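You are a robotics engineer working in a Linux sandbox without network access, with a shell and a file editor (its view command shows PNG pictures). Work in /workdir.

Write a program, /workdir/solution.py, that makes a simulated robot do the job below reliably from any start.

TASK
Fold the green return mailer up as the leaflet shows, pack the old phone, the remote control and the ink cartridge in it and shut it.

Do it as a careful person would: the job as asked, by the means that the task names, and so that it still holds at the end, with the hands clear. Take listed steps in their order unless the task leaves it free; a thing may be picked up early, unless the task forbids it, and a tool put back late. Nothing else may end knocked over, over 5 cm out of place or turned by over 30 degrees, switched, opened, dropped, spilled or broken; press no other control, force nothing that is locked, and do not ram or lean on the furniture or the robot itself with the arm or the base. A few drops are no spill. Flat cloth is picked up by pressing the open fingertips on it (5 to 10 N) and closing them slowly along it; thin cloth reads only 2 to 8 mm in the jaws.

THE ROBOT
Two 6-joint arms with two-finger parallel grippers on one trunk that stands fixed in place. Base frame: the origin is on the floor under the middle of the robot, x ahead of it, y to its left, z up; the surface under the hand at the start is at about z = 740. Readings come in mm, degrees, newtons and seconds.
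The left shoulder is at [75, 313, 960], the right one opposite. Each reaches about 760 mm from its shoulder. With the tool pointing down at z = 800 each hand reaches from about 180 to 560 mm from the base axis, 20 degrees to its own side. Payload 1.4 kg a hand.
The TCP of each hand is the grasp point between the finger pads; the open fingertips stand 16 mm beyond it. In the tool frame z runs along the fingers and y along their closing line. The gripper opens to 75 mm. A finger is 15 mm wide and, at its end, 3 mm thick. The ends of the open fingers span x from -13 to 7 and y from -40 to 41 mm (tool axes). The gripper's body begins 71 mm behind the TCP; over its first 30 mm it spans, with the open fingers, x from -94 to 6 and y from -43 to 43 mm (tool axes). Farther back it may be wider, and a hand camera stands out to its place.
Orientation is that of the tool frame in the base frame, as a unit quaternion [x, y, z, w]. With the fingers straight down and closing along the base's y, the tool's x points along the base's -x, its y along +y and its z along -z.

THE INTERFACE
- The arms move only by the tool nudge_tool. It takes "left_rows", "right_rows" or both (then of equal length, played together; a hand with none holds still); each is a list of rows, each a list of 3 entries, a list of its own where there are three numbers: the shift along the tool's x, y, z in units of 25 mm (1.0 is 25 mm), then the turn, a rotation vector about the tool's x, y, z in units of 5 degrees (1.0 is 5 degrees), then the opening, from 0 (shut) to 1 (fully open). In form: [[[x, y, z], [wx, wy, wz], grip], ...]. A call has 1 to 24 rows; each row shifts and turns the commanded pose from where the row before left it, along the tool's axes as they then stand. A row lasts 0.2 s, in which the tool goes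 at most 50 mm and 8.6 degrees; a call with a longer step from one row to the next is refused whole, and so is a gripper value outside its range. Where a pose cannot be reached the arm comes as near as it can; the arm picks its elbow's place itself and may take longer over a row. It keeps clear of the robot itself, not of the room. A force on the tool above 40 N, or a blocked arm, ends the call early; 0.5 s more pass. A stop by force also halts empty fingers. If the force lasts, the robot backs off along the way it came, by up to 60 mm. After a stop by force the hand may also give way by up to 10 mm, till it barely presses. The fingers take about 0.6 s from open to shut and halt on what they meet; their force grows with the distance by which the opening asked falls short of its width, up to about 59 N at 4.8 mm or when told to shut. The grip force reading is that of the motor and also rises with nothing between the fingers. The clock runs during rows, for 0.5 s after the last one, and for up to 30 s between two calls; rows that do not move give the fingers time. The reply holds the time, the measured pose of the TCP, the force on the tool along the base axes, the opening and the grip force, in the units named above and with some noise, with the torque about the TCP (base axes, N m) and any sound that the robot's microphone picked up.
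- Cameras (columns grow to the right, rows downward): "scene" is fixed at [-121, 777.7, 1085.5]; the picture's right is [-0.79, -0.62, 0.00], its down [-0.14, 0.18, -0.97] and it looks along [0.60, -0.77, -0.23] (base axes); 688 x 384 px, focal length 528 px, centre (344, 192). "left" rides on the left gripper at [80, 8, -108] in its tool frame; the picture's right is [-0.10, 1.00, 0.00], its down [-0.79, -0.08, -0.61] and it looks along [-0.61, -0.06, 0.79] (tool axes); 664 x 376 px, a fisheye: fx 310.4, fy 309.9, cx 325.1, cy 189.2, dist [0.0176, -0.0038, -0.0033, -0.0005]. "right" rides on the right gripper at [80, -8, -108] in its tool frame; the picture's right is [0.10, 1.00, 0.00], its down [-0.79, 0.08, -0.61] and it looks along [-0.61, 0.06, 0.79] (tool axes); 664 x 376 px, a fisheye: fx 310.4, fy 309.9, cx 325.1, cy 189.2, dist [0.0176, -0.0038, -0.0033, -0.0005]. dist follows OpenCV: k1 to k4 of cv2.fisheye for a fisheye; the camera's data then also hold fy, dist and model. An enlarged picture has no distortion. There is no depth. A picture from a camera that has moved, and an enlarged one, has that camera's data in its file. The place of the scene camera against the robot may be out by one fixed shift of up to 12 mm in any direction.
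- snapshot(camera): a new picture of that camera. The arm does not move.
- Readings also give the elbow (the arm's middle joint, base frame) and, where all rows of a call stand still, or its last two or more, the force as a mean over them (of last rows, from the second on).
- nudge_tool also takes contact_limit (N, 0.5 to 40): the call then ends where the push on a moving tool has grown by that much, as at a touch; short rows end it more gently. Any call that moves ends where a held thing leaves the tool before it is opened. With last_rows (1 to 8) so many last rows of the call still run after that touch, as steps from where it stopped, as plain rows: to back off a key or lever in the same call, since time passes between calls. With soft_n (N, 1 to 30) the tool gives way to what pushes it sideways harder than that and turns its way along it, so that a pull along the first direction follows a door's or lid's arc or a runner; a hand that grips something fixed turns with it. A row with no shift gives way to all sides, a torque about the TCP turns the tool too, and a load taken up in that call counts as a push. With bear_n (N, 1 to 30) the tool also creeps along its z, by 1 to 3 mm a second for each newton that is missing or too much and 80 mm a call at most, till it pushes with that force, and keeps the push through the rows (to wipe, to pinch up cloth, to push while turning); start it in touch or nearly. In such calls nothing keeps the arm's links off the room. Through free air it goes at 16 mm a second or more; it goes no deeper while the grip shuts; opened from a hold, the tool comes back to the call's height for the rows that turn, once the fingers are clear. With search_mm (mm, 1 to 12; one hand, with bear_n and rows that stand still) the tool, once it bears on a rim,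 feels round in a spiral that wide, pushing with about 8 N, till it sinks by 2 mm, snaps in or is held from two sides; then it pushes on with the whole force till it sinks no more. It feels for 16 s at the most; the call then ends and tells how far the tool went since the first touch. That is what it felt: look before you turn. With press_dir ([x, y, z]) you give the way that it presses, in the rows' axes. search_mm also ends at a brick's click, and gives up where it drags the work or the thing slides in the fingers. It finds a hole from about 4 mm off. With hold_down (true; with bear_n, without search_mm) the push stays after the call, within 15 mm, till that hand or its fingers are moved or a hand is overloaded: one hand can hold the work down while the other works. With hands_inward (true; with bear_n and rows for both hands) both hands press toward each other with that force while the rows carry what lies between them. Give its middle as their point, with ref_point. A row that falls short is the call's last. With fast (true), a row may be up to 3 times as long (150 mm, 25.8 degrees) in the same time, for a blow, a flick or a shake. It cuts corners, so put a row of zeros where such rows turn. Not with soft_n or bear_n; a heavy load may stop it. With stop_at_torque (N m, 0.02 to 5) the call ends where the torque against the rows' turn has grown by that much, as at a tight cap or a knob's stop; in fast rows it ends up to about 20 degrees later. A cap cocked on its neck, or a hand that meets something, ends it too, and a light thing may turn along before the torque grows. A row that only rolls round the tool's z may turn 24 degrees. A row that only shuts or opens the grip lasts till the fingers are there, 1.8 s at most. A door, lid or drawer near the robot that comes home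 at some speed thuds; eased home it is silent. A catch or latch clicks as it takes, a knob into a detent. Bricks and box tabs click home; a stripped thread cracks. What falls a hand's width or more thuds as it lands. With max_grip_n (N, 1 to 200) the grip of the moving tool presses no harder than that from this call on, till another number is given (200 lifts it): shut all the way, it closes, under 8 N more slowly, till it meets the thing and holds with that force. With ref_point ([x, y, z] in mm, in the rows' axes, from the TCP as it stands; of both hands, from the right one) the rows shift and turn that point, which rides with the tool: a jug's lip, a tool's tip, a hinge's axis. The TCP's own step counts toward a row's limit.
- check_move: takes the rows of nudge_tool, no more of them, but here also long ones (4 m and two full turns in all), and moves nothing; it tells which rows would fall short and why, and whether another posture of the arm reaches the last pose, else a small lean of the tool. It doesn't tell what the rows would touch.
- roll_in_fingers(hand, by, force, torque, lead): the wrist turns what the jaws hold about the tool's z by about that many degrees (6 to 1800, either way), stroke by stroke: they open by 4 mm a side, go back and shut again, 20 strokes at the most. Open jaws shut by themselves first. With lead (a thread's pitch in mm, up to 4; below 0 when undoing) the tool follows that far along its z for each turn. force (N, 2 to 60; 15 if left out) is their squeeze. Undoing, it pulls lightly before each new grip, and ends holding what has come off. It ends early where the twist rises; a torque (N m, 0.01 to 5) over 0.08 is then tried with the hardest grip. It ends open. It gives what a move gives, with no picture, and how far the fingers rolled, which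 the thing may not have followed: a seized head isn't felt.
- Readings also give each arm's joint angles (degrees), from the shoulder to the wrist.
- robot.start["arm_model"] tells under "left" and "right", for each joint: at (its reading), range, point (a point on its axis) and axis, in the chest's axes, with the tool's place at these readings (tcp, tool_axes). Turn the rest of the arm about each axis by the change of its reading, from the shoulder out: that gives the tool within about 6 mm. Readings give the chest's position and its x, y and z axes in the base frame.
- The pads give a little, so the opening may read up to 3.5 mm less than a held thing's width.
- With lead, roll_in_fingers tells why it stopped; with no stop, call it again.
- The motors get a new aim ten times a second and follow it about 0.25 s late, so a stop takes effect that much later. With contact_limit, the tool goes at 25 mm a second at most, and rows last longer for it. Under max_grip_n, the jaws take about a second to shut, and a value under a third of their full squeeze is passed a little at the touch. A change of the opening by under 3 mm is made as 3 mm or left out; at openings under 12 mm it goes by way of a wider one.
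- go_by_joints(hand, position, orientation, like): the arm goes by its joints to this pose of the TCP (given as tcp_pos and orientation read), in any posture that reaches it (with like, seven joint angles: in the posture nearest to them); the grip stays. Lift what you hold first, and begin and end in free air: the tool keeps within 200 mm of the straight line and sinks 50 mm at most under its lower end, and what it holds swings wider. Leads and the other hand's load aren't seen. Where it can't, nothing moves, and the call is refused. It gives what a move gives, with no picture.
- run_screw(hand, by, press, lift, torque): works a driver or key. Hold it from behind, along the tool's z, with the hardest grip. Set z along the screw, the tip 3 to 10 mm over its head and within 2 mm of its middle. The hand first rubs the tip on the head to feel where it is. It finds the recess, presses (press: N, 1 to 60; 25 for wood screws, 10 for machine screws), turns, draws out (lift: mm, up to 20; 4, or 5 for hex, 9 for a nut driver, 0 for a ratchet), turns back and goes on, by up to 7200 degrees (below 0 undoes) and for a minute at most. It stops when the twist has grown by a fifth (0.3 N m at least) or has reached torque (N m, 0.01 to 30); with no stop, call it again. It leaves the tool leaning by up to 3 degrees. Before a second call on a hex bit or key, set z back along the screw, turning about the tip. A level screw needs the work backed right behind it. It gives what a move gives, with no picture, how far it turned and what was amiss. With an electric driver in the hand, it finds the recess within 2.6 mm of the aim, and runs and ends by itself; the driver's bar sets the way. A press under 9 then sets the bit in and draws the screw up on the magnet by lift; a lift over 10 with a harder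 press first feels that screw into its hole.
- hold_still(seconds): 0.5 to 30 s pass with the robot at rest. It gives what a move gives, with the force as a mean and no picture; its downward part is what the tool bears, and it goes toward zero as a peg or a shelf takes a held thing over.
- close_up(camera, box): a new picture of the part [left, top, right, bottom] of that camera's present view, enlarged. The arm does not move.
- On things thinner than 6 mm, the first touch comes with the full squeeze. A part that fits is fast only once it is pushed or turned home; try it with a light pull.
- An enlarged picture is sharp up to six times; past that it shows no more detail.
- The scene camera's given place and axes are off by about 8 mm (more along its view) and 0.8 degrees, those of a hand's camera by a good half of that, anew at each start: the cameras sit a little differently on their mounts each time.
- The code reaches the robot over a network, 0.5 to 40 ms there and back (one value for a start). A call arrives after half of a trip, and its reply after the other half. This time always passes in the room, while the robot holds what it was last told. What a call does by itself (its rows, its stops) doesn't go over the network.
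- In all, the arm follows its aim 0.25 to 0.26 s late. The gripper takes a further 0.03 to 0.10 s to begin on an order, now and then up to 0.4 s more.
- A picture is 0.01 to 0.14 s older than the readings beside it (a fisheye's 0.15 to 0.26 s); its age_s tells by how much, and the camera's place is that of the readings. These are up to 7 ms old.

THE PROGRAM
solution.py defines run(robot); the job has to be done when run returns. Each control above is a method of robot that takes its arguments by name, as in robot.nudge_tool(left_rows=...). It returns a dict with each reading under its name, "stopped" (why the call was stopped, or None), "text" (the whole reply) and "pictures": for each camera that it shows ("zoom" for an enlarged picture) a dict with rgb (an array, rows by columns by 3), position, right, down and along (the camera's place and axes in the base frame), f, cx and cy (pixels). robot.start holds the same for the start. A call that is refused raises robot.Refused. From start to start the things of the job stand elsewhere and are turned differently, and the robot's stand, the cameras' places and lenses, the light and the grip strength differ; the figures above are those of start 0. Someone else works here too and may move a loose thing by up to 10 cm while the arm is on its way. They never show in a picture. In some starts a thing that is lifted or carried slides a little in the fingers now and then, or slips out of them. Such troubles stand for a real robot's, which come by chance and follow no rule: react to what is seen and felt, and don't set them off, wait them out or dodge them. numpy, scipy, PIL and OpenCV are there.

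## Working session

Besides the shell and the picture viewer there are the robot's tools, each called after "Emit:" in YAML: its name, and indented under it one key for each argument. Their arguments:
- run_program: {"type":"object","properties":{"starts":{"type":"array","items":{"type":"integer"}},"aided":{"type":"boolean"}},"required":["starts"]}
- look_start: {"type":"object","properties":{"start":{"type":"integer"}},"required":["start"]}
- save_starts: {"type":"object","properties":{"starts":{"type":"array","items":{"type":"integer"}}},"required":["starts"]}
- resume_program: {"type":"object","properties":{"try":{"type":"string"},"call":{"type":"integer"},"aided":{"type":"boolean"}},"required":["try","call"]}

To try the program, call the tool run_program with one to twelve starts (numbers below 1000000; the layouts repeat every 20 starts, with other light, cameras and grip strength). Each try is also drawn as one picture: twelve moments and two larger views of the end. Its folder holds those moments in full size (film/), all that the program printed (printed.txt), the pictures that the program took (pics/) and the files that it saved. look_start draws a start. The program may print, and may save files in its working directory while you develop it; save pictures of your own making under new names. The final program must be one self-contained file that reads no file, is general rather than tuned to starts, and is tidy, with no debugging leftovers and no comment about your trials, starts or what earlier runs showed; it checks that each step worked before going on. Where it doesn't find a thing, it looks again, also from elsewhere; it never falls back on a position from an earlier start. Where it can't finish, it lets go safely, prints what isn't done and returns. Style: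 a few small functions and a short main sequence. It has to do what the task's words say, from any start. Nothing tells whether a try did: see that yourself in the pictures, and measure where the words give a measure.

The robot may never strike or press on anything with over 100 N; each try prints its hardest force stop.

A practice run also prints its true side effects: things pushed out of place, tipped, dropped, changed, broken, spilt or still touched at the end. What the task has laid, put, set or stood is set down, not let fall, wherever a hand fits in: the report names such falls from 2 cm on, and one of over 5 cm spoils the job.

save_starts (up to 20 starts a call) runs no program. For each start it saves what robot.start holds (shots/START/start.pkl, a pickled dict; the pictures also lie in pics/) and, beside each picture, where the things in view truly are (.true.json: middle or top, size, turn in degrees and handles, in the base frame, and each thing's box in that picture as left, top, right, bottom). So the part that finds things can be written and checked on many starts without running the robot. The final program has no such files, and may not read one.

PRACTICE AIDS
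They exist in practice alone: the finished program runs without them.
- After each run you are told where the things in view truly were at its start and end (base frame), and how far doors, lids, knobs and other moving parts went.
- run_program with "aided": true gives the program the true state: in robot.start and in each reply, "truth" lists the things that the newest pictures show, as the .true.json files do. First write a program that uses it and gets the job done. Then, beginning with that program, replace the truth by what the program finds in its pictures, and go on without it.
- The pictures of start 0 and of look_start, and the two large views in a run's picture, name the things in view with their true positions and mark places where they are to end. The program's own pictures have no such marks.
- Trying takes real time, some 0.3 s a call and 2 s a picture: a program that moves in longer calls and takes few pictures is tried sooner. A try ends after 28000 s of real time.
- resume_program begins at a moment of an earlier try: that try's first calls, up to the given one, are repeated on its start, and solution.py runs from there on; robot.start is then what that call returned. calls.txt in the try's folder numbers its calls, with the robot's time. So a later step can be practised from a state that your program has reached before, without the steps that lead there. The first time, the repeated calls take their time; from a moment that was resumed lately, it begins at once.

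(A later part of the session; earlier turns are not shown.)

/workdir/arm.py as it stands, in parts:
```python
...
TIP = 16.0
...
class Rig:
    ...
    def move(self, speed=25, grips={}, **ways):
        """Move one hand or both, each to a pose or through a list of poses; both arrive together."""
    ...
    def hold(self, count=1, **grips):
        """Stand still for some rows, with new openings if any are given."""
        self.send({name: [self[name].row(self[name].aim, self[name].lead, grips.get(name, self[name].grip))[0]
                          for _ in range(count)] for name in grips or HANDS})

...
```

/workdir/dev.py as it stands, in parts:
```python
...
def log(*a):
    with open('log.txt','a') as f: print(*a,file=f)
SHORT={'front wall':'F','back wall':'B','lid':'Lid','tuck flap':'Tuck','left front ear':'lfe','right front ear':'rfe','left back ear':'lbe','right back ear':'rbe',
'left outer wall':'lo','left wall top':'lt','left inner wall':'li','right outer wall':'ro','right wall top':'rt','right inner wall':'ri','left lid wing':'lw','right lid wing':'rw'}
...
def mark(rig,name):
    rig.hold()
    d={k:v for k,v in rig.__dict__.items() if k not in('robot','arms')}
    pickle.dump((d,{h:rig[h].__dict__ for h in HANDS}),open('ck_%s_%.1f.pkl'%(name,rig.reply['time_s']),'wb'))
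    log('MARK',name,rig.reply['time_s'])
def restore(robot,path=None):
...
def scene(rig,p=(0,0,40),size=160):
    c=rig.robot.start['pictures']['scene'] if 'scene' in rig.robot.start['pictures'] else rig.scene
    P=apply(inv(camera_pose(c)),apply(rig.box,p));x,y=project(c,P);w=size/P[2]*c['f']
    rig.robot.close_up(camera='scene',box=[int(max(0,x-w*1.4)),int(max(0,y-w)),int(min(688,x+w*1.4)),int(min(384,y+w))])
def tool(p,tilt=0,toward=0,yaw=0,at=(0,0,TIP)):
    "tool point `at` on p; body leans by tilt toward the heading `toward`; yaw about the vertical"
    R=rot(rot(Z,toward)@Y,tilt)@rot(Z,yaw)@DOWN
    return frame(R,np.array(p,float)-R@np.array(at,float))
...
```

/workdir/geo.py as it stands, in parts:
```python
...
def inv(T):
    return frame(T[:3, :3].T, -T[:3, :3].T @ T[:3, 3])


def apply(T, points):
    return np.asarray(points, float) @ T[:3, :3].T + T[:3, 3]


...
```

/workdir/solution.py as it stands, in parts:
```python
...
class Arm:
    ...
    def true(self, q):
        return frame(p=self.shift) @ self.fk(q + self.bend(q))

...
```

```bash
cd /workdir && ls && wc -l *.py
```

```text
arm.py
build.py
cal1.py
cal2.py
cal3.py
col.npy
dev.py
exp.py
eye.py
fitcol.py
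geo.py
last.sh
lib.py
mont.py
pics
rect.py
runs
shots
solution.py
start0
t.py
t2.py
v
vis.py
  221 arm.py
    5 build.py
   20 cal1.py
   41 cal2.py
   15 cal3.py
   63 dev.py
   46 exp.py
  145 eye.py
   54 fitcol.py
   88 geo.py
   59 lib.py
   14 mont.py
   25 rect.py
  565 solution.py
   21 t.py
   32 t2.py
   68 vis.py
 1482 total
```

```bash
cd /workdir && cat geo.py arm.py
```

```text
import cv2
import numpy as np
from scipy.spatial.transform import Rotation

# ---------------------------------------------------------------- geometry

X, Y, Z = np.eye(3)
DOWN = np.diag([-1.0, 1.0, -1.0])
TABLE = 740.0
HANDS = ("left", "right")
SIDE = {"left": 1, "right": -1}


class Failed(Exception):
    """A step did not work and cannot be put right."""


def unit(v):
    v = np.asarray(v, float)
    return v / np.linalg.norm(v)


def rot(axis, degrees):
    return Rotation.from_rotvec(unit(axis) * np.radians(degrees)).as_matrix()


def rotvec(R):
    return np.degrees(Rotation.from_matrix(R).as_rotvec())


def frame(R=np.eye(3), p=(0, 0, 0)):
    T = np.eye(4)
    T[:3, :3], T[:3, 3] = R, p
    return T


def inv(T):
    return frame(T[:3, :3].T, -T[:3, :3].T @ T[:3, 3])


def apply(T, points):
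    return np.asarray(points, float) @ T[:3, :3].T + T[:3, 3]


def hinge(point, axis, degrees):
    R = rot(axis, degrees)
    return frame(R, point - R @ np.asarray(point, float))


def twist(x):
    return frame(Rotation.from_rotvec(np.radians(x[3:6])).as_matrix(), x[:3])


def gap(A, B):
    """Shift and turn that lead from pose A to pose B, in the outer frame."""
    return np.r_[B[:3, 3] - A[:3, 3], rotvec(B[:3, :3] @ A[:3, :3].T)]


def blend(A, B, t):
    d = gap(A, B) * t
    return frame(twist(d)[:3, :3] @ A[:3, :3], A[:3, 3] + d[:3])


def planar(x, y, yaw, z=TABLE):
    return frame(rot(Z, yaw), (x, y, z))


def heading(T):
    return np.degrees(np.arctan2(T[1, 0], T[0, 0]))


def square(axes):
    u, _, vt = np.linalg.svd(np.array(axes, float).T)
    return u @ vt


def minimise(misses, x, soft, rounds):
    """Gauss-Newton that discounts misses beyond `soft`: the best x, its misses and its covariance."""
    x = np.array(x, float)
    for _ in range(rounds):
        r = misses(x)
        J = np.array([(misses(x + d) - r) / 0.01 for d in 0.01 * np.eye(len(x))]).T
        for _ in range(4):
            weighted = J.T / (1 + (r / soft) ** 2)
            step = -np.linalg.solve(weighted @ J, weighted @ r)
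            x, r = x + step, r + J @ step
    return x, misses(x), np.linalg.inv(weighted @ J)

from geo import *
# -------------------------------------------------------------------- arms

JOINTS = [0, 1, 3, 4, 5, 6]
FRICTION = np.array([0.3, 1.25, 0.85, 0.55, 0.8, 0.65])  # degrees that a joint trails its aim
TIP = 16.0


class Arm:
    """Kinematics of one arm, with the errors of its joints and of its camera's mount."""

    def __init__(self, start, name):
        model, chest = start["arm_model"][name], np.array(start["chest position"])
        self.name = name
        self.home = np.array(model["at"])[JOINTS]
        self.range = np.array(model["range"])[JOINTS]
        self.points = np.array(model["point"])[JOINTS] + chest
        self.axes = np.array([unit(model["axis"][j]) for j in JOINTS])
        self.cross = [np.cross(np.eye(3), a) for a in self.axes]
        self.tool = frame(square(model["tool_axes"]), model["tcp"] + chest)
        self.q = self.home
        self.read(start)
        self.given_mount = inv(self.fk(self.q)) @ camera_pose(start["pictures"][name])
        self.set_errors(np.zeros(18))
        self.grip = 1.0
        self.restart()

    def set_errors(self, errors):
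        self.errors = errors
        self.offset, self.shift, self.sag = errors[:6], errors[6:9], errors[9:12]
        self.mount = frame(twist(errors[12:])[:3, :3] @ self.given_mount[:3, :3],
                           self.given_mount[:3, 3] + errors[12:15])

    def read(self, reply):
        pose = frame(Rotation.from_quat(reply[self.name + "_orientation"]).as_matrix(),
                     reply[self.name + "_tcp_pos"])
        self.q = self.ik(pose, np.array(reply[self.name + "_joint angles"])[JOINTS], -5)[0]
        self.width = reply[self.name + "_gripper_width"]
        self.force = np.array(reply[self.name + "_ft_force"])

    def restart(self):
        """Take the present posture as the commanded one."""
        self.aim, self.lead = self.q, np.zeros(6)
        self.command = self.fk(self.q)

    def chain(self, q):
        R, p, points, axes = np.eye(3), np.zeros(3), [], []
        for point, axis, K, t in zip(self.points, self.axes, self.cross, np.radians(q - self.home)):
            points.append(R @ point + p)
            axes.append(R @ axis)
            R = R @ (np.eye(3) + np.sin(t) * K + (1 - np.cos(t)) * K @ K)
            p = points[-1] - R @ point
        return frame(R, p) @ self.tool, np.array(points), np.array(axes)

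    def fk(self, q):
        return self.chain(q)[0]

    def jacobian(self, q):
        T, points, axes = self.chain(q)
        return T, np.vstack([np.radians(np.cross(axes, T[:3, 3] - points).T), axes.T])

    def ik(self, pose, q, margin=0.0):
        weight = np.array([1, 1, 1, 3, 3, 3.0])
        for _ in range(40):
            T, J = self.jacobian(q)
            miss, J = gap(T, pose) * weight, J * weight[:, None]
            if np.linalg.norm(miss) < 0.03:
                break
            step = np.linalg.solve(J.T @ J + 0.02 * np.eye(6), J.T @ miss)
            q = np.clip(q + step * min(1, 20 / np.abs(step).max()),
                        self.range[:, 0] + margin, self.range[:, 1] - margin)
        return q, np.linalg.norm(miss)

    def bend(self, q):
        """True joint angles less the read ones."""
        T, points, axes = self.chain(q)
        hand = apply(T, (-38, 0, -110))
        load = np.cross(hand - points[1:4], -Z / 300)
        return self.offset + np.r_[0, self.sag * (load * axes[1:4]).sum(1), 0, 0]

    def true(self, q):
        return frame(p=self.shift) @ self.fk(q + self.bend(q))

    def solve(self, pose, q):
        """Joint readings at which the tool truly stands at the pose, and by how much it misses."""
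        miss = 0
        for _ in range(2):
            bend = self.bend(q)
            q, miss = self.ik(frame(p=-self.shift) @ pose, q + bend, -4)
            q = q - bend
        kept = np.clip(q, self.range[:, 0] + 2.5, self.range[:, 1] - 2.5)
        return kept, miss + 4 * np.abs(kept - q).sum()

    @property
    def pose(self):
        return self.true(self.q)

    @property
    def goal(self):
        return self.true(self.aim)

    def row(self, aim, lead, grip):
        """The next row toward the given joint aim, and whether it gets there."""
        target = self.fk(aim + lead)
        step = gap(self.command, target)
        part = min(1, 48 / (np.linalg.norm(step[:3]) + 1e-9), 8.3 / (np.linalg.norm(step[3:]) + 1e-9))
        back = self.command[:3, :3].T
        self.command = blend(self.command, target, part)
        self.aim, self.lead, self.grip = aim, lead, grip
        return [(back @ step[:3] * part / 25).tolist(), (back @ step[3:] * part / 5).tolist(), float(grip)], part == 1

    def lead_for(self, aim):
        """The lead that overcomes each joint's friction on the way to the aim."""
        return np.clip(self.lead + 6 * (aim - self.aim), -FRICTION, FRICTION)


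def camera_pose(picture):
    return frame(square([picture["right"], picture["down"], picture["along"]]), picture["position"])


def steps(start, poses, speed):
    """Poses at most `speed` mm apart along a path through the given ones."""
    path = []
    for pose in poses:
        d = gap(start, pose)
        n = int(np.ceil(max(np.linalg.norm(d[:3]) / speed, np.linalg.norm(d[3:]) / min(7, speed / 2), 1e-6)))
        path += [blend(start, pose, (i + 1) / n) for i in range(n)]
        start = pose
    return path


class Rig:
    """The robot: moves in true poses, and keeps what is known of the mailer."""

    def __init__(self, robot):
        self.robot = robot
        self.arms = {name: Arm(robot.start, name) for name in HANDS}
        self.heard = []

    def __getitem__(self, name):
        return self.arms[name]

    def send(self, rows):
        count = len(next(iter(rows.values())))
        for first in range(0, count, 24):
            reply = self.robot.nudge_tool(**{name + "_rows": r[first:first + 24] for name, r in rows.items()})
            self.reply = reply
            for arm in self.arms.values():
                arm.read(reply)
            if reply["stopped"] or any("out of reach" in key for key in reply):
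                for name in rows:
                    self[name].restart()
                raise Failed("a move was cut short: " + reply["text"])

    def play(self, paths, grips={}):
        """Play paths of equal length, one pose to a row."""
        rows = {name: [] for name in paths}
        plans = {}
        for name, path in paths.items():
            q, plans[name] = self[name].aim, []
            for pose in path:
                q, miss = self[name].solve(pose, q)
                if miss > 8:
                    raise Failed("the %s hand cannot reach %s %s" % (name, pose[:3, 3].round(), q.round()))
                plans[name].append(q)
        for aims in zip(*plans.values()):
            leads = [self[name].lead_for(aim) for name, aim in zip(plans, aims)]
            there = False
            while not there:
                there = True
                for name, aim, lead in zip(plans, aims, leads):
                    row, done = self[name].row(aim, lead, grips.get(name, self[name].grip))
                    rows[name].append(row)
                    there &= done
        self.send(rows)

    def move(self, speed=25, grips={}, **ways):
        """Move one hand or both, each to a pose or through a list of poses; both arrive together."""
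        paths = {name: steps(self[name].goal, way if isinstance(way, list) else [way], speed)
                 for name, way in ways.items()}
        count = max(map(len, paths.values()))
        for name, path in paths.items():
            path = [self[name].goal] + path
            at = np.arange(1, count + 1) * (len(path) - 1) / count
            paths[name] = [blend(path[min(int(t), len(path) - 2)], path[min(int(t), len(path) - 2) + 1],
                                 t - min(int(t), len(path) - 2)) for t in at]
        self.play(paths, grips)

    def hold(self, count=1, **grips):
        """Stand still for some rows, with new openings if any are given."""
        self.send({name: [self[name].row(self[name].aim, self[name].lead, grips.get(name, self[name].grip))[0]
                          for _ in range(count)] for name in grips or HANDS})

    def settle(self, *names, within=0.8, tries=4):
        """In free air: work each joint up to its aim."""
        for _ in range(tries):
            rows = {}
            for name in names:
                arm = self[name]
                off = gap(arm.pose, arm.goal)
                if np.linalg.norm(off[:3]) > within or np.linalg.norm(off[3:]) > within:
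                    miss = arm.aim - arm.q
                    lead = np.where(miss * arm.lead > 0, arm.lead + miss, 0.8 * FRICTION * np.sign(miss))
                    lead = np.where(np.abs(miss) > 0.03 + 0.08 * FRICTION, lead, arm.lead)
                    rows[name] = [arm.row(arm.aim, np.clip(lead, -2 * FRICTION, 2 * FRICTION), arm.grip)[0]]
            if not rows:
                return
            self.send(rows)

    def look(self, name):
        """A picture of a hand's camera, with the joint readings that belong to it."""
        picture = self.robot.snapshot(camera=name)["pictures"][name]
        arm = self[name]
        picture["hand"] = name
        picture["q"] = arm.ik(camera_pose(picture) @ inv(arm.given_mount), arm.q, -5)[0]
        return picture

    def camera(self, picture):
        arm = self[picture["hand"]]
        return arm.true(picture["q"]) @ arm.mount
```

```bash
cd /workdir && cat eye.py dev.py exp.py build.py last.sh
```

```text
from arm import *
# ------------------------------------------------------------------ cameras

def project(picture, points):
    """Pixels of points that are given in the camera's frame."""
    centre = (picture["cx"] - 0.5, picture["cy"] - 0.5)
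    if picture.get("model") != "fisheye":
        return points[..., :2] / np.maximum(points[..., 2:], 1e-3) * picture["f"] + centre
    r = np.maximum(np.hypot(points[..., 0], points[..., 1]), 1e-9)
    t = np.minimum(np.arctan2(r, points[..., 2]), 1.6)
    scale = t * np.polyval([*picture["dist"][::-1], 1], t * t) / r
    return points[..., :2] * scale[..., None] * (picture["f"], picture["fy"]) + centre


def rays(picture, pixels):
    """Unit rays of a hand camera's pixels, in the camera's frame."""
    m = (np.asarray(pixels, float) + 0.5 - (picture["cx"], picture["cy"])) / (picture["f"], picture["fy"])
    r = t = np.maximum(np.linalg.norm(m, axis=-1), 1e-9)
    for _ in range(6):
        t = r / np.polyval([*picture["dist"][::-1], 1], t * t)
    return np.concatenate([m * (np.sin(t) / r)[..., None], np.cos(t)[..., None]], -1)


def sample(image, pixels):
    pixels = pixels.astype(np.float32)
    return cv2.remap(image, pixels[..., 0], pixels[..., 1], cv2.INTER_LINEAR)


def colours(picture):
    """How green and how wooden each pixel is, from 0 to 1, and its brightness."""
    if "colours" not in picture:
        r, g, b = cv2.split(cv2.GaussianBlur(picture["rgb"].astype(np.float32), (0, 0), 0.7))
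        green, warm = (g - r) / (g + r + 8), (r - b) / (r + b + 8)
        picture["colours"] = np.dstack([np.clip((green - 0.06) / 0.08, 0, 1),
                                        np.clip((warm - 0.08) / 0.06, 0, 1) * (green < 0.03),
                                        (r + g + b) / 3]).astype(np.float32)
    return picture["colours"]


# --------------------------------------------------------------- flat blank

CARD = 2.8
HALF_OUTLINE = [
    (-119, 0), (-120.5, 5.5), (-124.5, 9.5), (-129.7, 11), (-129.7, 95.3), (-127.4, 97), (-125.4, 122.8),
    (-111.4, 147), (-64, 147), (-60.1, 143), (-60.1, 97), (-57.5, 104), (-57.5, 172), (-53.2, 172.5),
    (-50.6, 249.3), (50.6, 249.3), (53.2, 172.5), (57.5, 172), (57.5, 104), (60.1, 97), (60.1, 143), (64, 147),
    (111.4, 147), (125.4, 122.8), (127.4, 97), (130.3, 94), (130.6, 88), (132.5, 88), (137.5, 105),
    (143.7, 116), (152.7, 127.4), (165.7, 139.8), (179, 150.7), (209.5, 150.7), (233.2, 87.6), (239.5, 87.4),
    (240.3, 82.4), (285.5, 82.4), (293, 80.8), (299.8, 76.4), (304.2, 69.8), (305.7, 62.4), (305.7, 0)]


def mirrored(half):
    return np.array(half + [(u, -v) for u, v in half[::-1] if v], float)


OUTLINE = mirrored(HALF_OUTLINE)


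def along_edges(polygon, step):
    """Points along a polygon's sides, with their outward normals."""
    sense = np.sign(cv2.contourArea(polygon.astype(np.float32), True))
    points, normals = [], []
    for a, b in zip(polygon, np.roll(polygon, -1, 0)):
        length = np.linalg.norm(b - a)
        if length >= 6:
            n, d = max(1, int((length - 3) / step)), (b - a) / length
            points += [(*(a + d * (1.5 + (i + 0.5) / n * (length - 3))), 0) for i in range(n)]
            normals += [(sense * d[1], -sense * d[0], 0)] * n
    return np.array(points), np.array(normals)


def fit_blank(picture, pose, spans=(30, 18, 10, 5, 3)):
    """Refine the flat blank's pose in the camera's frame on its outline: pose, covariance, edge count."""
    points, normals = along_edges(OUTLINE, 4)
    points = points + CARD * Z
    image, first = colours(picture), pose
    for span in spans:
        p = project(picture, apply(pose, points))
        along = project(picture, apply(pose, points + np.cross(Z, normals))) - p
        out = project(picture, apply(pose, points + normals)) - p
        n = along[:, ::-1] * (1, -1) / (np.linalg.norm(along, axis=1, keepdims=True) + 1e-9)
        n *= np.sign((n * out).sum(1, keepdims=True))
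        s = np.arange(-span - 6, span + 6.1, 0.5)
        strip, s = sample(image, p[:, None] + s[:, None] * n[:, None]), s[12:-12]

        def mean(channel, a, b):
            return np.mean([strip[:, 12 + d:12 + d + len(s), channel] for d in range(a, b + 1)], 0)

        drop = np.clip(mean(0, -3, -1) - mean(0, 1, 3), 0, 1)
        score = drop * (mean(0, -8, -2) * mean(1, 6, 12) > 0.4) * (1 - 0.5 * np.abs(s) / span)
        near = drop * (np.abs(s - s[score.argmax(1), None]) <= 1.5)
        seen = score.max(1) > 0.2
        if seen.sum() < 20:
            return pose, None, 0
        found = (p + n * ((near * s).sum(1) / (near.sum(1) + 1e-9))[:, None])[seen]

        def misses(x):
            moved = twist(x) @ pose
            return np.r_[((project(picture, apply(moved, points[seen])) - found) * n[seen]).sum(1),
                         gap(first, moved) / (60, 60, 60, 10, 10, 10)]

        x, left, spread = minimise(misses, np.zeros(6), max(0.5, span / 6), 2)
        pose = twist(x) @ pose
    return pose, spread, int((np.abs(left[:-6]) < 0.8).sum())


def finger_tips(pictures, arm):
    """Pixels of the two open fingertips: the tops of what stays dark in all pictures."""
    light = np.max([colours(p)[..., 2] / np.percentile(colours(p)[..., 2], 80) for p in pictures], 0)
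    tips = []
    for x, y in project(pictures[0], apply(inv(arm.given_mount), FINGER_TIPS)):
        left, top = int(x) - 30, int(y) - 30
        patch = cv2.resize(light[top:top + 70, left:left + 60], None, fx=4, fy=4, interpolation=cv2.INTER_CUBIC)
        dark = patch < (np.percentile(patch, 5) + np.percentile(patch, 70)) / 2
        _, labels, stats, _ = cv2.connectedComponentsWithStats(dark.astype(np.uint8))
        rows, columns = np.nonzero(labels == 1 + stats[1:, cv2.CC_STAT_AREA].argmax())
        end = rows < rows.min() + 12
        tips.append((left + (columns[end].mean() + 0.5) / 4 - 0.5, top + rows.min() / 4 - 0.5))
    return np.array(tips)


FINGER_TIPS = np.array([(6, -39.4, TIP), (6, 39.4, TIP)])
ERROR_SIZE = np.array([0.7, 0.7, 0.7, 2, 2, 2, 3, 3, 2, 0.5, 0.5, 0.5, 3, 3, 3, 0.5, 0.5, 0.5])


def calibrate(rig, views, tips, box):
    """Fit both arms' errors and the blank's pose to views of the flat blank."""
    floor = np.diag([0.6, 0.6, 0.6, 0.15, 0.15, 0.15]) ** 2
    weights = [np.linalg.cholesky(np.linalg.inv(view["spread"] + floor)).T for view in views]

    def misses(x):
        for i, name in enumerate(HANDS):
            rig[name].set_errors(x[3 + 18 * i:21 + 18 * i].copy())
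        out = [x[3:] / np.tile(ERROR_SIZE, 2)]
        for view, weight in zip(views, weights):
            off = inv(rig.camera(view)) @ planar(*x[:3]) @ inv(view["blank"])
            out.append(weight @ gap(np.eye(4), off))
        for name, (picture, pixels) in tips.items():
            out.append((project(picture, apply(inv(rig[name].mount), FINGER_TIPS)) - pixels).ravel() / 0.4)
        return np.concatenate(out)

    x = np.r_[box[0, 3], box[1, 3], heading(box), rig["left"].errors, rig["right"].errors]
    x, left, _ = minimise(misses, minimise(misses, x, 30, 1)[0], 3, 2)
    return planar(*x[:3]), left

from eye import *
import pickle, glob, os, time
np.set_printoptions(precision=1, suppress=True, linewidth=220)
LOG=[]
def log(*a):
    with open('log.txt','a') as f: print(*a,file=f)
SHORT={'front wall':'F','back wall':'B','lid':'Lid','tuck flap':'Tuck','left front ear':'lfe','right front ear':'rfe','left back ear':'lbe','right back ear':'rbe',
'left outer wall':'lo','left wall top':'lt','left inner wall':'li','right outer wall':'ro','right wall top':'rt','right inner wall':'ri','left lid wing':'lw','right lid wing':'rw'}
def state(reply):
    if 'truth' not in reply: return ''
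    t={x['name']:x for x in reply['truth']};b=t.get('green return mailer')
    s='box %s y%d t%d;'%([int(x) for x in b['centre']],b['yaw']+90,b['tilt']) if b else ''
    return s+';'.join('%s=%d'%(v,t['green return mailer '+k]['now']) for k,v in SHORT.items() if 'green return mailer '+k in t)
def say(rig,tag,*hands,at=(0,0,TIP)):
    s=''
    for h in hands:
        a=rig[h];p=apply(inv(rig.box)@a.pose,at);d=p-apply(inv(rig.box)@a.goal,at)
        s+=' %s%s off%s w%.1f'%(h[0].upper(),p,d,a.width)
    snd=[l for l in rig.reply['text'].split('\n') if 'sound' in l or 'hear' in l]
    st=state(rig.reply);old=getattr(say,'old',set());say.old=old_new=set(st.split(';'))
    log('%.0f'%rig.reply['time_s'],tag,s,'|',' '.join(x for x in st.split(';') if x not in old and not x.endswith('=0')),*snd)
def mark(rig,name):
    rig.hold()
    d={k:v for k,v in rig.__dict__.items() if k not in('robot','arms')}
    pickle.dump((d,{h:rig[h].__dict__ for h in HANDS}),open('ck_%s_%.1f.pkl'%(name,rig.reply['time_s']),'wb'))
    log('MARK',name,rig.reply['time_s'])
def restore(robot,path=None):
    best=None
    for f in sorted(glob.glob('/workdir/runs/*/ck_*.pkl'),reverse=True):
        if abs(float(f.split('_')[-1][:-4])-robot.start['time_s'])<0.15 and os.path.getsize(f)>0:
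            d,arms=pickle.load(open(f,'rb'))
            e=sum(np.abs(np.array(d['reply'][h+'_tcp_pos'])-robot.start[h+'_tcp_pos']).sum() for h in HANDS)
            if best is None or e<best[0]-0.3: best=(e,f,d,arms)
    e,f,d,arms=best;log('restored',f,e)
    rig=Rig.__new__(Rig);rig.__dict__.update(d);rig.robot=robot;rig.arms={}
    for h in HANDS:
        rig.arms[h]=Arm.__new__(Arm);rig[h].__dict__.update(arms[h])
    return rig
def scene(rig,p=(0,0,40),size=160):
    c=rig.robot.start['pictures']['scene'] if 'scene' in rig.robot.start['pictures'] else rig.scene
    P=apply(inv(camera_pose(c)),apply(rig.box,p));x,y=project(c,P);w=size/P[2]*c['f']
    rig.robot.close_up(camera='scene',box=[int(max(0,x-w*1.4)),int(max(0,y-w)),int(min(688,x+w*1.4)),int(min(384,y+w))])
def tool(p,tilt=0,toward=0,yaw=0,at=(0,0,TIP)):
    "tool point `at` on p; body leans by tilt toward the heading `toward`; yaw about the vertical"
    R=rot(rot(Z,toward)@Y,tilt)@rot(Z,yaw)@DOWN
    return frame(R,np.array(p,float)-R@np.array(at,float))
def prepare(robot):
    rig=Rig(robot);rig.scene={k:v for k,v in robot.start['pictures']['scene'].items() if k!='rgb'}
    b=[t for t in robot.start['truth'] if t['name']=='green return mailer'][0]
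    box=planar(*b['centre'][:2],b['yaw']+90)
    rig.move(left=tool((280,250,920)),right=tool((280,-250,920)),speed=40)
    views=[];tips={}
    for h in HANDS:
        s=SIDE[h];mine=[]
        for p,tilt,toward,yaw in (((290,130,900),0,0,0),((250,120,810),25,90,-20),((400,100,820),20,0,-80),((330,20,830),25,150,-30),((380,150,800),15,-90,30),((260,50,850),10,180,-100),((420,190,860),30,60,-60)):
            rig.move(**{h:tool((p[0],s*p[1],p[2]),tilt,s*toward,s*yaw)},speed=40);rig.hold(1)
            v=rig.look(h);v['blank'],v['spread'],n=fit_blank(v,inv(rig.camera(v))@box);mine.append(v)
            if n>60: views.append(v)
        tips[h]=(mine[0],finger_tips(mine,rig[h]))
        rig.move(**{h:tool((280,s*280,880))},speed=40)
    rig.box,res=calibrate(rig,views,tips,box)
    log('box',gap(box,rig.box),'res',np.abs(res[36:]).max(),res[-8:]*.4)
    return rig
import re
def run(robot):
    rig=Rig(robot);rng=np.random.default_rng(0);data=[]
    def rows(h,path,g):
        A=rig[h].command;out=[]
        for T in path:
            d=gap(A,T);b=A[:3,:3].T;out.append([(b@d[:3]/25).tolist(),(b@d[3:]/5).tolist(),g]);A=T
        return out
    def feas(h,path,q=None):
        q=rig[h].q if q is None else q;Q=[]
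        for T in path:
            q,m=rig[h].ik(T,q,3)
            if m>0.3: return None
            Q.append(q)
        return Q
    def rand(h,p):
        s=SIDE[h];return tool(p,rng.uniform(0,50),s*rng.uniform(-30,200),s*rng.uniform(-140,70))
    def probe(h,A,Bp):
        o=HANDS[h=='left']
        pre=steps(rig[h].command,[A],1e9);pre=[blend(rig[h].command,A,t) for t in(.25,.5,.75,1)]
        path=pre+[blend(A,Bp,(i+1)/20) for i in range(20)]
        Q=feas(h,path)
        if Q is None: return False
        r=robot.check_move(**{h+'_rows':rows(h,path,rig[h].grip)})
        m=re.search(r'\(row (\d+): (.*?); short by ([\d.]+)',r['text'])
        data.append(dict(h=h,Q=Q,other=rig[o].aim+rig[o].lead,otherq=rig[o].q,g=(rig[h].grip,rig[o].grip),row=int(m[1]) if m else None,why=m[2] if m else None,short=float(m[3]) if m else 0))
        return True
    rig.move(left=tool((350,250,880)),right=tool((350,-350,880)),speed=40)
    n=0
    while n<250:
        p=np.array([rng.uniform(250,300),rng.uniform(-60,250),rng.uniform(745,900)]);A=rand('left',p)
        n+=probe('left',A,frame(p=(-170,0,0))@A)
    for k in range(30):
        g=float(k%2);go=float(k//2%2)
        rig.move(left=tool((330,300,880)),speed=40,grips={'left':g})
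        while True:
            p=np.array([rng.uniform(290,380),rng.uniform(-60,0),rng.uniform(800,860)]);T=rand('right',p)
            if apply(T,[(95,0,-115),(0,0,-200)])[:,0].min()>220 and apply(T,[(95,0,-115),(-94,0,-50)])[:,2].min()>790 and feas('right',steps(rig['right'].command,[T],20)): break
        try: rig.move(right=T,speed=40,grips={'right':go})
        except Failed: continue
        n=0
        while n<40:
            e=p+rng.uniform(-50,50,3);A=rand('left',e);a=rng.uniform(50,130);d=rot(Z,a)@X*200
            if apply(A,[(95,0,-115),(0,0,-200)])[:,0].min()<200: continue
            n+=probe('left',frame(p=d)@A,A)
    pickle.dump((robot.start,data),open('probe.pkl','wb'))
import sys,re
out=''
for f in sys.argv[1:]:
    out+=re.sub(r'^from (geo|arm|eye|dev|card|job|things|fold) import \*\n','',open(f).read(),flags=re.M)+'\n'
open('solution.py','w').write(out)
#!/bin/bash
# show the log of the newest try (or of $1), with the call numbers of its marks
d=${1:-$(ls -d /workdir/runs/* | tail -1)}; echo $d; cat $d/log.txt
for f in $d/ck_*.pkl; do [ -e $f ] || continue; t=${f##*_}; t=${t%.pkl}; echo -n "$(basename $f):$(grep " $t s nudge" $d/calls.txt | tail -1 | cut -d' ' -f1) "; done; echo
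ls $d/pics | grep -v json | sed 's/.png//' | tail -${2:-14} | tr '\n' ' '
```

View /workdir/start0/pics/000_scene.png

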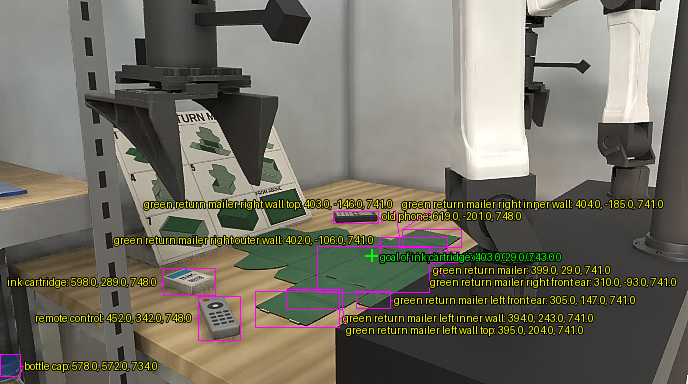

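```bash
cd /workdir && ls runs; ls runs/007_start5 runs/007_start5/pics; cat runs/007_start5/log.txt; ls v
```

```text
002_start1
003_start4
004_start13
005_start10
005_start5
006_start5
007_start5
008_start5
009_start5
010_start5
011_start12
runs/007_start5:
calls.txt
ck_cal_54.8.pkl
ck_edge_92.7.pkl
film
film.png
log.txt
pics
printed.txt
solution.py

runs/007_start5/pics:
000_left.json
000_left.png
000_right.json
000_right.png
000_scene.json
000_scene.png
004_left.json
004_left.png
008_left.json
008_left.png
011_left.json
011_left.png
015_left.json
015_left.png
018_left.json
018_left.png
022_left.json
022_left.png
025_left.json
025_left.png
030_right.json
030_right.png
033_right.json
033_right.png
037_right.json
037_right.png
040_right.json
040_right.png
044_right.json
044_right.png
048_right.json
048_right.png
051_right.json
051_right.png
054_scene.json
054_scene.png
104_right.json
104_right.png
105_scene.json
105_scene.png
109_right.json
109_right.png
110_scene.json
110_scene.png
box [-10.8  -2.3   0.    0.    0.   -0.6] res 3.426540246809408 [ 0.2  0.  -0.2  0.1  0.5  0.2 -0.2 -0. ]
MARK cal 54.8
60 above  L tcp[ 2.4 38.5 36.5] off[ 2.4 -1.5  0.5] w0.0 | box [303, 58, 741] y-2 t0 F=0 B=0 Lid=0 lfe=0 rfe=0 lbe=0 rbe=0 lo=0 lt=0 li=0 ro=0
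64 above  L tcp[ 0.  40.  24.9] off[0.  0.  0.9] w0.0 | box [303, 58, 741] y-2 t0 F=0 B=0 Lid=0 lfe=0 rfe=0 lbe=0 rbe=0 lo=0 lt=0 li=0 ro=0
64 down 5  L tcp[-0.4 40.2 21.6] off[-0.4  0.2  0.6] w0.0 | box [303, 58, 741] y-2 t0 F=0 B=0 Lid=0 lfe=0 rfe=0 lbe=0 rbe=0 lo=0 lt=0 li=0 ro=0
65 down 3  L tcp[ 0.3 39.4 19.1] off[ 0.3 -0.6  0.1] w0.0 | box [303, 58, 741] y-2 t0 F=0 B=0 Lid=0 lfe=0 rfe=0 lbe=0 rbe=0 lo=0 lt=0 li=0 ro=0
66 down 1  L tcp[ 0.3 39.3 18.8] off[ 0.3 -0.7  1.8] w0.0 | box [303, 58, 741] y-2 t0 F=0 B=0 Lid=0 lfe=0 rfe=0 lbe=0 rbe=0 lo=0 lt=0 li=0 ro=0
67 down -2  L tcp[ 0.3 39.1 18.6] off[ 0.3 -0.9  4.6] w0.0 | box [303, 58, 741] y-2 t0 F=0 B=0 Lid=0 lfe=0 rfe=0 lbe=0 rbe=0 lo=0 lt=0 li=0 ro=0
68 down -6  L tcp[ 0.2 39.1 18.4] off[ 0.2 -0.9  8.4] w0.0 | box [303, 58, 741] y-2 t0 F=0 B=0 Lid=0 lfe=0 rfe=0 lbe=0 rbe=0 lo=0 lt=0 li=0 ro=0
74 above  R tcp[  0.1 -40.1  36.2] off[ 0.1 -0.1  0.2] w0.0 | box [303, 58, 741] y-2 t0 F=0 B=0 rfe=0 lbe=0 rbe=0 lo=0 lt=0 li=0 ro=0 rt=0 ri=0
77 above  R tcp[ -0.4 -39.8  24.3] off[-0.4  0.2  0.3] w0.0 | box [303, 58, 741] y-2 t0 F=0 B=0 rfe=0 lbe=0 rbe=0 lo=0 lt=0 li=0 ro=0 rt=0 ri=0
78 down 5  R tcp[ -0.1 -40.4  21.7] off[-0.1 -0.4  0.7] w0.0 | box [303, 58, 741] y-2 t0 F=0 B=0 lfe=0 rfe=0 rbe=0 lo=0 lt=0 li=0 ro=0 rt=0 ri=0
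79 down 3  R tcp[  1.2 -38.4  20.4] off[1.2 1.6 1.4] w0.0 | box [303, 58, 741] y-2 t0 F=0 B=0 rfe=0 lbe=0 rbe=0 lo=0 lt=0 li=0 ro=0 rt=0 ri=0
80 down 1  R tcp[  0.9 -38.4  19.9] off[0.9 1.6 2.9] w0.0 | box [303, 58, 741] y-2 t0 F=0 B=0 rfe=0 lbe=0 rbe=0 lo=0 lt=0 li=0 ro=0 rt=0 ri=0
80 down -2  R tcp[  1.2 -38.4  19.8] off[1.2 1.6 5.8] w0.0 | box [303, 58, 741] y-2 t0 F=0 B=0 rfe=0 lbe=0 rbe=0 lo=0 lt=0 li=0 ro=0 rt=0 ri=0
81 down -6  R tcp[  1.2 -38.4  19.5] off[1.2 1.6 9.5] w0.0 | box [303, 58, 741] y-2 t0 F=0 B=0 rfe=0 lbe=0 rbe=0 lo=0 lt=0 li=0 ro=0 rt=0 ri=0
87 pin  L tcp[-6.7 42.9 18.9] off[-6.7  2.9  7.9] w0.0 | box [303, 58, 741] y-2 t0 F=0 B=0 lfe=0 rfe=0 lbe=0 rbe=0 lo=0 lt=0 ro=0 rt=0 ri=0
92 down  R tcp[  -5.  -234.1   30.9] off[-5.  -1.3  1.6] w74.9 | box [303, 58, 741] y-2 t0 F=0 B=0 lfe=0 rfe=0 lbe=0 rbe=0 lo=0 lt=0 ro=0 rt=0 ri=0
MARK edge 92.7
94 -254 -1  R tcp[  -4.5 -233.    30.7] off[-4.5 -6.2  1.3] w75.0 L tcp[-6.7 42.8 18.7] off[-6.7  2.8  7.7] w0.0 | box [303, 58, 741] y-2 t0 F=0 B=0 lfe=0 rfe=0 lbe=0 rbe=0 lo=0 lt=0 ro=0 rt=0 ri=0
95 -248 -1  R tcp[  -3.9 -231.7   29.7] off[ -3.9 -10.9   0.3] w75.0 L tcp[-6.7 42.8 18.7] off[-6.7  2.8  7.7] w0.0 | box [303, 58, 741] y-2 t0 F=0 B=0 lfe=0 rfe=0 lbe=0 rbe=0 lo=0 lt=0 ro=0 rt=0 ri=0
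96 -242 0  R tcp[  -3.5 -230.5   28.9] off[ -3.5 -15.7  -1.4] w75.0 L tcp[-6.7 42.8 18.7] off[-6.7  2.8  7.7] w0.0 | box [303, 58, 741] y-2 t0 F=0 B=0 lfe=0 rfe=0 lbe=0 rbe=0 lo=0 lt=0 ro=0 rt=0 ri=0
97 -236 1  R tcp[  -3.5 -229.5   28.7] off[ -3.5 -20.7  -2.7] w75.0 L tcp[-6.7 42.8 18.7] off[-6.7  2.8  7.7] w0.0 | box [303, 57, 741] y-2 t0 F=0 B=0 lfe=0 rfe=0 lbe=0 rbe=0 lo=0 lt=0 ro=0 rt=0 ri=0
98 -236 5  R tcp[  -1.2 -214.7   35.2] off[-1.2 -6.  -0.1] w75.0 L tcp[-6.7 42.8 18.7] off[-6.7  2.8  7.7] w0.0 | box [303, 58, 741] y-2 t0 F=0 B=0 lfe=0 rfe=0 lbe=0 rbe=0 lo=0 lt=0 ro=0 rt=0 ri=0
99 -236 10  R tcp[   2.2 -211.9   39.5] off[ 2.2 -3.1 -0.8] w75.0 L tcp[-6.7 42.8 18.7] off[-6.7  2.8  7.7] w0.0 | box [303, 58, 741] y-2 t0 F=0 B=0 lfe=0 rfe=0 lbe=0 rbe=0 lo=0 lt=0 ro=0 rt=0 ri=0
100 -234 20  R tcp[   3.2 -210.3   49.3] off[ 3.2 -3.5 -1. ] w75.0 L tcp[-6.7 42.8 18.7] off[-6.7  2.8  7.7] w0.0 | box [303, 58, 741] y-2 t0 F=0 B=0 lfe=0 rfe=0 lbe=0 rbe=0 lo=0 lt=0 ro=0 rt=0 ri=0
103 -225 40  R tcp[   2.9 -201.2   68.7] off[ 2.9 -3.4 -1.6] w75.0 L tcp[-6.7 42.8 18.7] off[-6.7  2.8  7.7] w0.0 | box [303, 58, 741] y-2 t0 F=0 B=0 lfe=0 rfe=0 lbe=0 rbe=0 lo=0 lt=0 ro=0 rt=0 ri=0
003_zoom.png
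005_zoom.png
008_zoom.png
010_zoom.png
013_zoom.png
015_zoom.png
017_zoom.png
a.png
ortho.npy
scenes0.png
scenes1.png
```

```bash
cd /workdir && cat runs/010_start5/log.txt; diff <(sed -n '/^def run/,$p' runs/010_start5/solution.py) /dev/null | head -60; python3 - <<'E'
import json,glob
for s in range(20):
    t=json.load(open(glob.glob(f'shots/{s}/pics/000_scene.true.json')[0] if glob.glob(f'shots/{s}/pics/000_scene.true.json') else glob.glob(f'shots/{s}/**/*scene*.true.json',recursive=True)[0]))
    t=t if isinstance(t,list) else t.get('things',t)
    if s==0: print([ (x['name']) for x in t]); print(t[0])
    d={x['name']:x for x in t}
    def f(n):
        x=d.get(n); return '-' if not x else '%4d %4d %4d'%(x['centre'][0],x['centre'][1],x['yaw']+(90 if 'mailer' in n else 0))
    print(s,'|',f('green return mailer'),'|',f('old phone'),'|',f('remote control'),'|',f('ink cartridge'),'|',[(n,[int(v) for v in d[n]['centre'][:2]]) for n in d if 'leaflet' in n])
E
```

```text
dict_keys(['stopped', 'text', 'every row is in reach', 'truth', 'pictures']) every row is in reach 0.08993387222290039
dict_keys(['stopped', 'text', 'every row is in reach', 'truth', 'pictures']) every row is in reach 0.18304109573364258
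left hand would fall short: row 17, 18, 19, 20, 21, 22, 23, 24 (row 17: the arm would meet the robot's body; short by 8.0 mm and 0.0 degrees; no clear posture reaches the last pose from here) 0.2820584774017334
1,16d0
< def run(robot):
<     rig=Rig(robot);rng=np.random.default_rng(0)
<     rig.move(left=tool((330,200,850)),right=tool((330,-200,850)),speed=40,grips={'left':0,'right':0})
<     def rows(h,path,g):
<         A=rig[h].command;out=[]
<         for T in path:
<             d=gap(A,T);b=A[:3,:3].T;out.append([(b@d[:3]/25).tolist(),(b@d[3:]/5).tolist(),g]);A=T
<         return out
<     t=time.time()
<     for g in(0,1):
<         L=[tool((330,150-6*i,800)) for i in range(24)];R=[tool((330,-150+6*i,800)) for i in range(24)]
<         r=robot.check_move(left_rows=rows('left',L,g),right_rows=rows('right',R,g))
<         log(r.keys(),r['text'],time.time()-t)
<     L=[tool((260-6*i,100,760)) for i in range(24)]
<     r=robot.check_move(left_rows=rows('left',L,1));log(r['text'],time.time()-t)
< 
['green return mailer', 'old phone', 'green return mailer inside', 'remote control', 'ink cartridge', 'green return mailer right inner wall', 'green return mailer right wall top', 'green return mailer left inner wall', 'green return mailer right front ear', 'green return mailer right outer wall', 'green return mailer left wall top', 'bottle cap', 'green return mailer left front ear']
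{'name': 'green return mailer', 'centre': [399.0, 29.0, 741.0], 'size': [196.0, 113.0, 3.0], 'yaw': -89.0, 'tilt': 0, 'foot_top_z': [740.0, 743.0], 'box': [317, 246, 429, 292]}
0 |  399   29    1 |  619 -201  136 |  452  342 -117 |  598  289  -86 | []
1 |  392   81  -13 |  602 -239 -180 |  671  296   -8 |  573  279 -143 | []
2 |  355  -13  -24 |  601 -368  -53 |  576  179 -107 |  332  256  120 | []
3 |  330   10    9 |  653 -357  -98 |  652  151 -155 |  517  244   69 | []
4 |  380 -180   25 |  570 -357 -164 |  659  109 -158 |  497  125  -62 | []
5 |  303   58   -2 |  527 -242  -64 |  517  308   -3 |  599  212  -90 | []
6 |  313    6   29 |  629 -238  159 |  650  249 -158 |  526  288  -43 | []
7 |  264   58   -5 |  537 -281   79 |  474  246  -80 |  591  260  -15 | []
8 |  300  -52   -6 |  430 -414 -105 |  564  163 -142 |  450  211 -149 | []
9 |  310   79  -15 |  497 -174   57 |  530  267 -145 |  656  276  -36 | []
10 |  329  -31  -17 |  501 -300  172 |  564   98   65 |  600  306 -106 | []
11 |  383  -56  -35 |  651 -279  -20 |  487  238  -98 |  611  208  -76 | []
12 |  249    7   -1 |  491 -282   36 |  571  182 -111 |  495  278   58 | []
13 |  357  -55   18 |  597 -285 -162 |  613  179  102 |  744  264  149 | []
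14 |  347  -88  -19 |  657 -249  -16 |  639   39  158 |  544  209  110 | []
15 |  414  -30  -26 |  620 -393  -48 |  630  152   88 |  626  258  100 | []
16 |  374 -157   16 |  514 -398  128 |  582   76   66 |  478  102   -3 | []
17 |  305   78  -12 |  526 -250   83 |  490  285  169 |  583  250   71 | []
18 |  267   46  -17 |  564 -188  130 |  485  232  145 |  597  147  -93 | []
19 |  309  106  -24 |  610 -220  175 |  559  303 -148 |  720  293  167 | []
```

```bash
cd /workdir && cat >> dev.py <<'E'
def ang(rig,*keys):
    t={x['name']:x for x in rig.reply.get('truth',[])};L={v:k for k,v in SHORT.items()}
    return [t.get('green return mailer '+L[k],{}).get('now',np.nan) for k in keys]
def boxtrue(rig):
    b=[t for t in rig.reply['truth'] if t['name']=='green return mailer']
    return (b[0]['centre'],b[0]['yaw']+90,b[0]['tilt']) if b else None
E
cat > exp.py <<'E'
def run(robot):
    rig=restore(robot);B=rig.box;F=(0,-37.5,TIP)
    def go(r,z,lean,speed=6,tag=''):
        rig.move(right=B@tool((0,-r,z),lean,-90,0,F),speed=speed);rig.hold(1)
        a=np.radians(np.cumsum(ang(rig,'ro','rt','ri')));L=np.array([73.2,6.6,71.4])
        p=apply(inv(B)@rig['right'].pose,F)
        log(tag,(r,z,lean),'tip',p,'ang',ang(rig,'ro','rt','ri'),'edge',np.array([98.2+L@np.cos(a),L@np.sin(a)]),boxtrue(rig),rig['right'].force)
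    rig.robot.snapshot(camera='right')
    go(254,5,6);go(254,0,6);go(246,0,6);go(236,1,6)
    for r,z,l in((236,10,6),(232,20,6),(226,35,8),(216,50,12),(204,62,20),(190,70,30),(170,70,35),(150,65,35),(130,60,30)):
        go(r,z,l)
    mark(rig,'under')
    rig.robot.snapshot(camera='right');scene(rig)
    go(100,55,20)
    go(200,55,20,15,'rel');rig.hold(10);go(201,55,20,15,'rel')
    rig.robot.snapshot(camera='right');scene(rig)
E
python3 build.py geo.py arm.py eye.py dev.py exp.py
```

```text
(no output)
```

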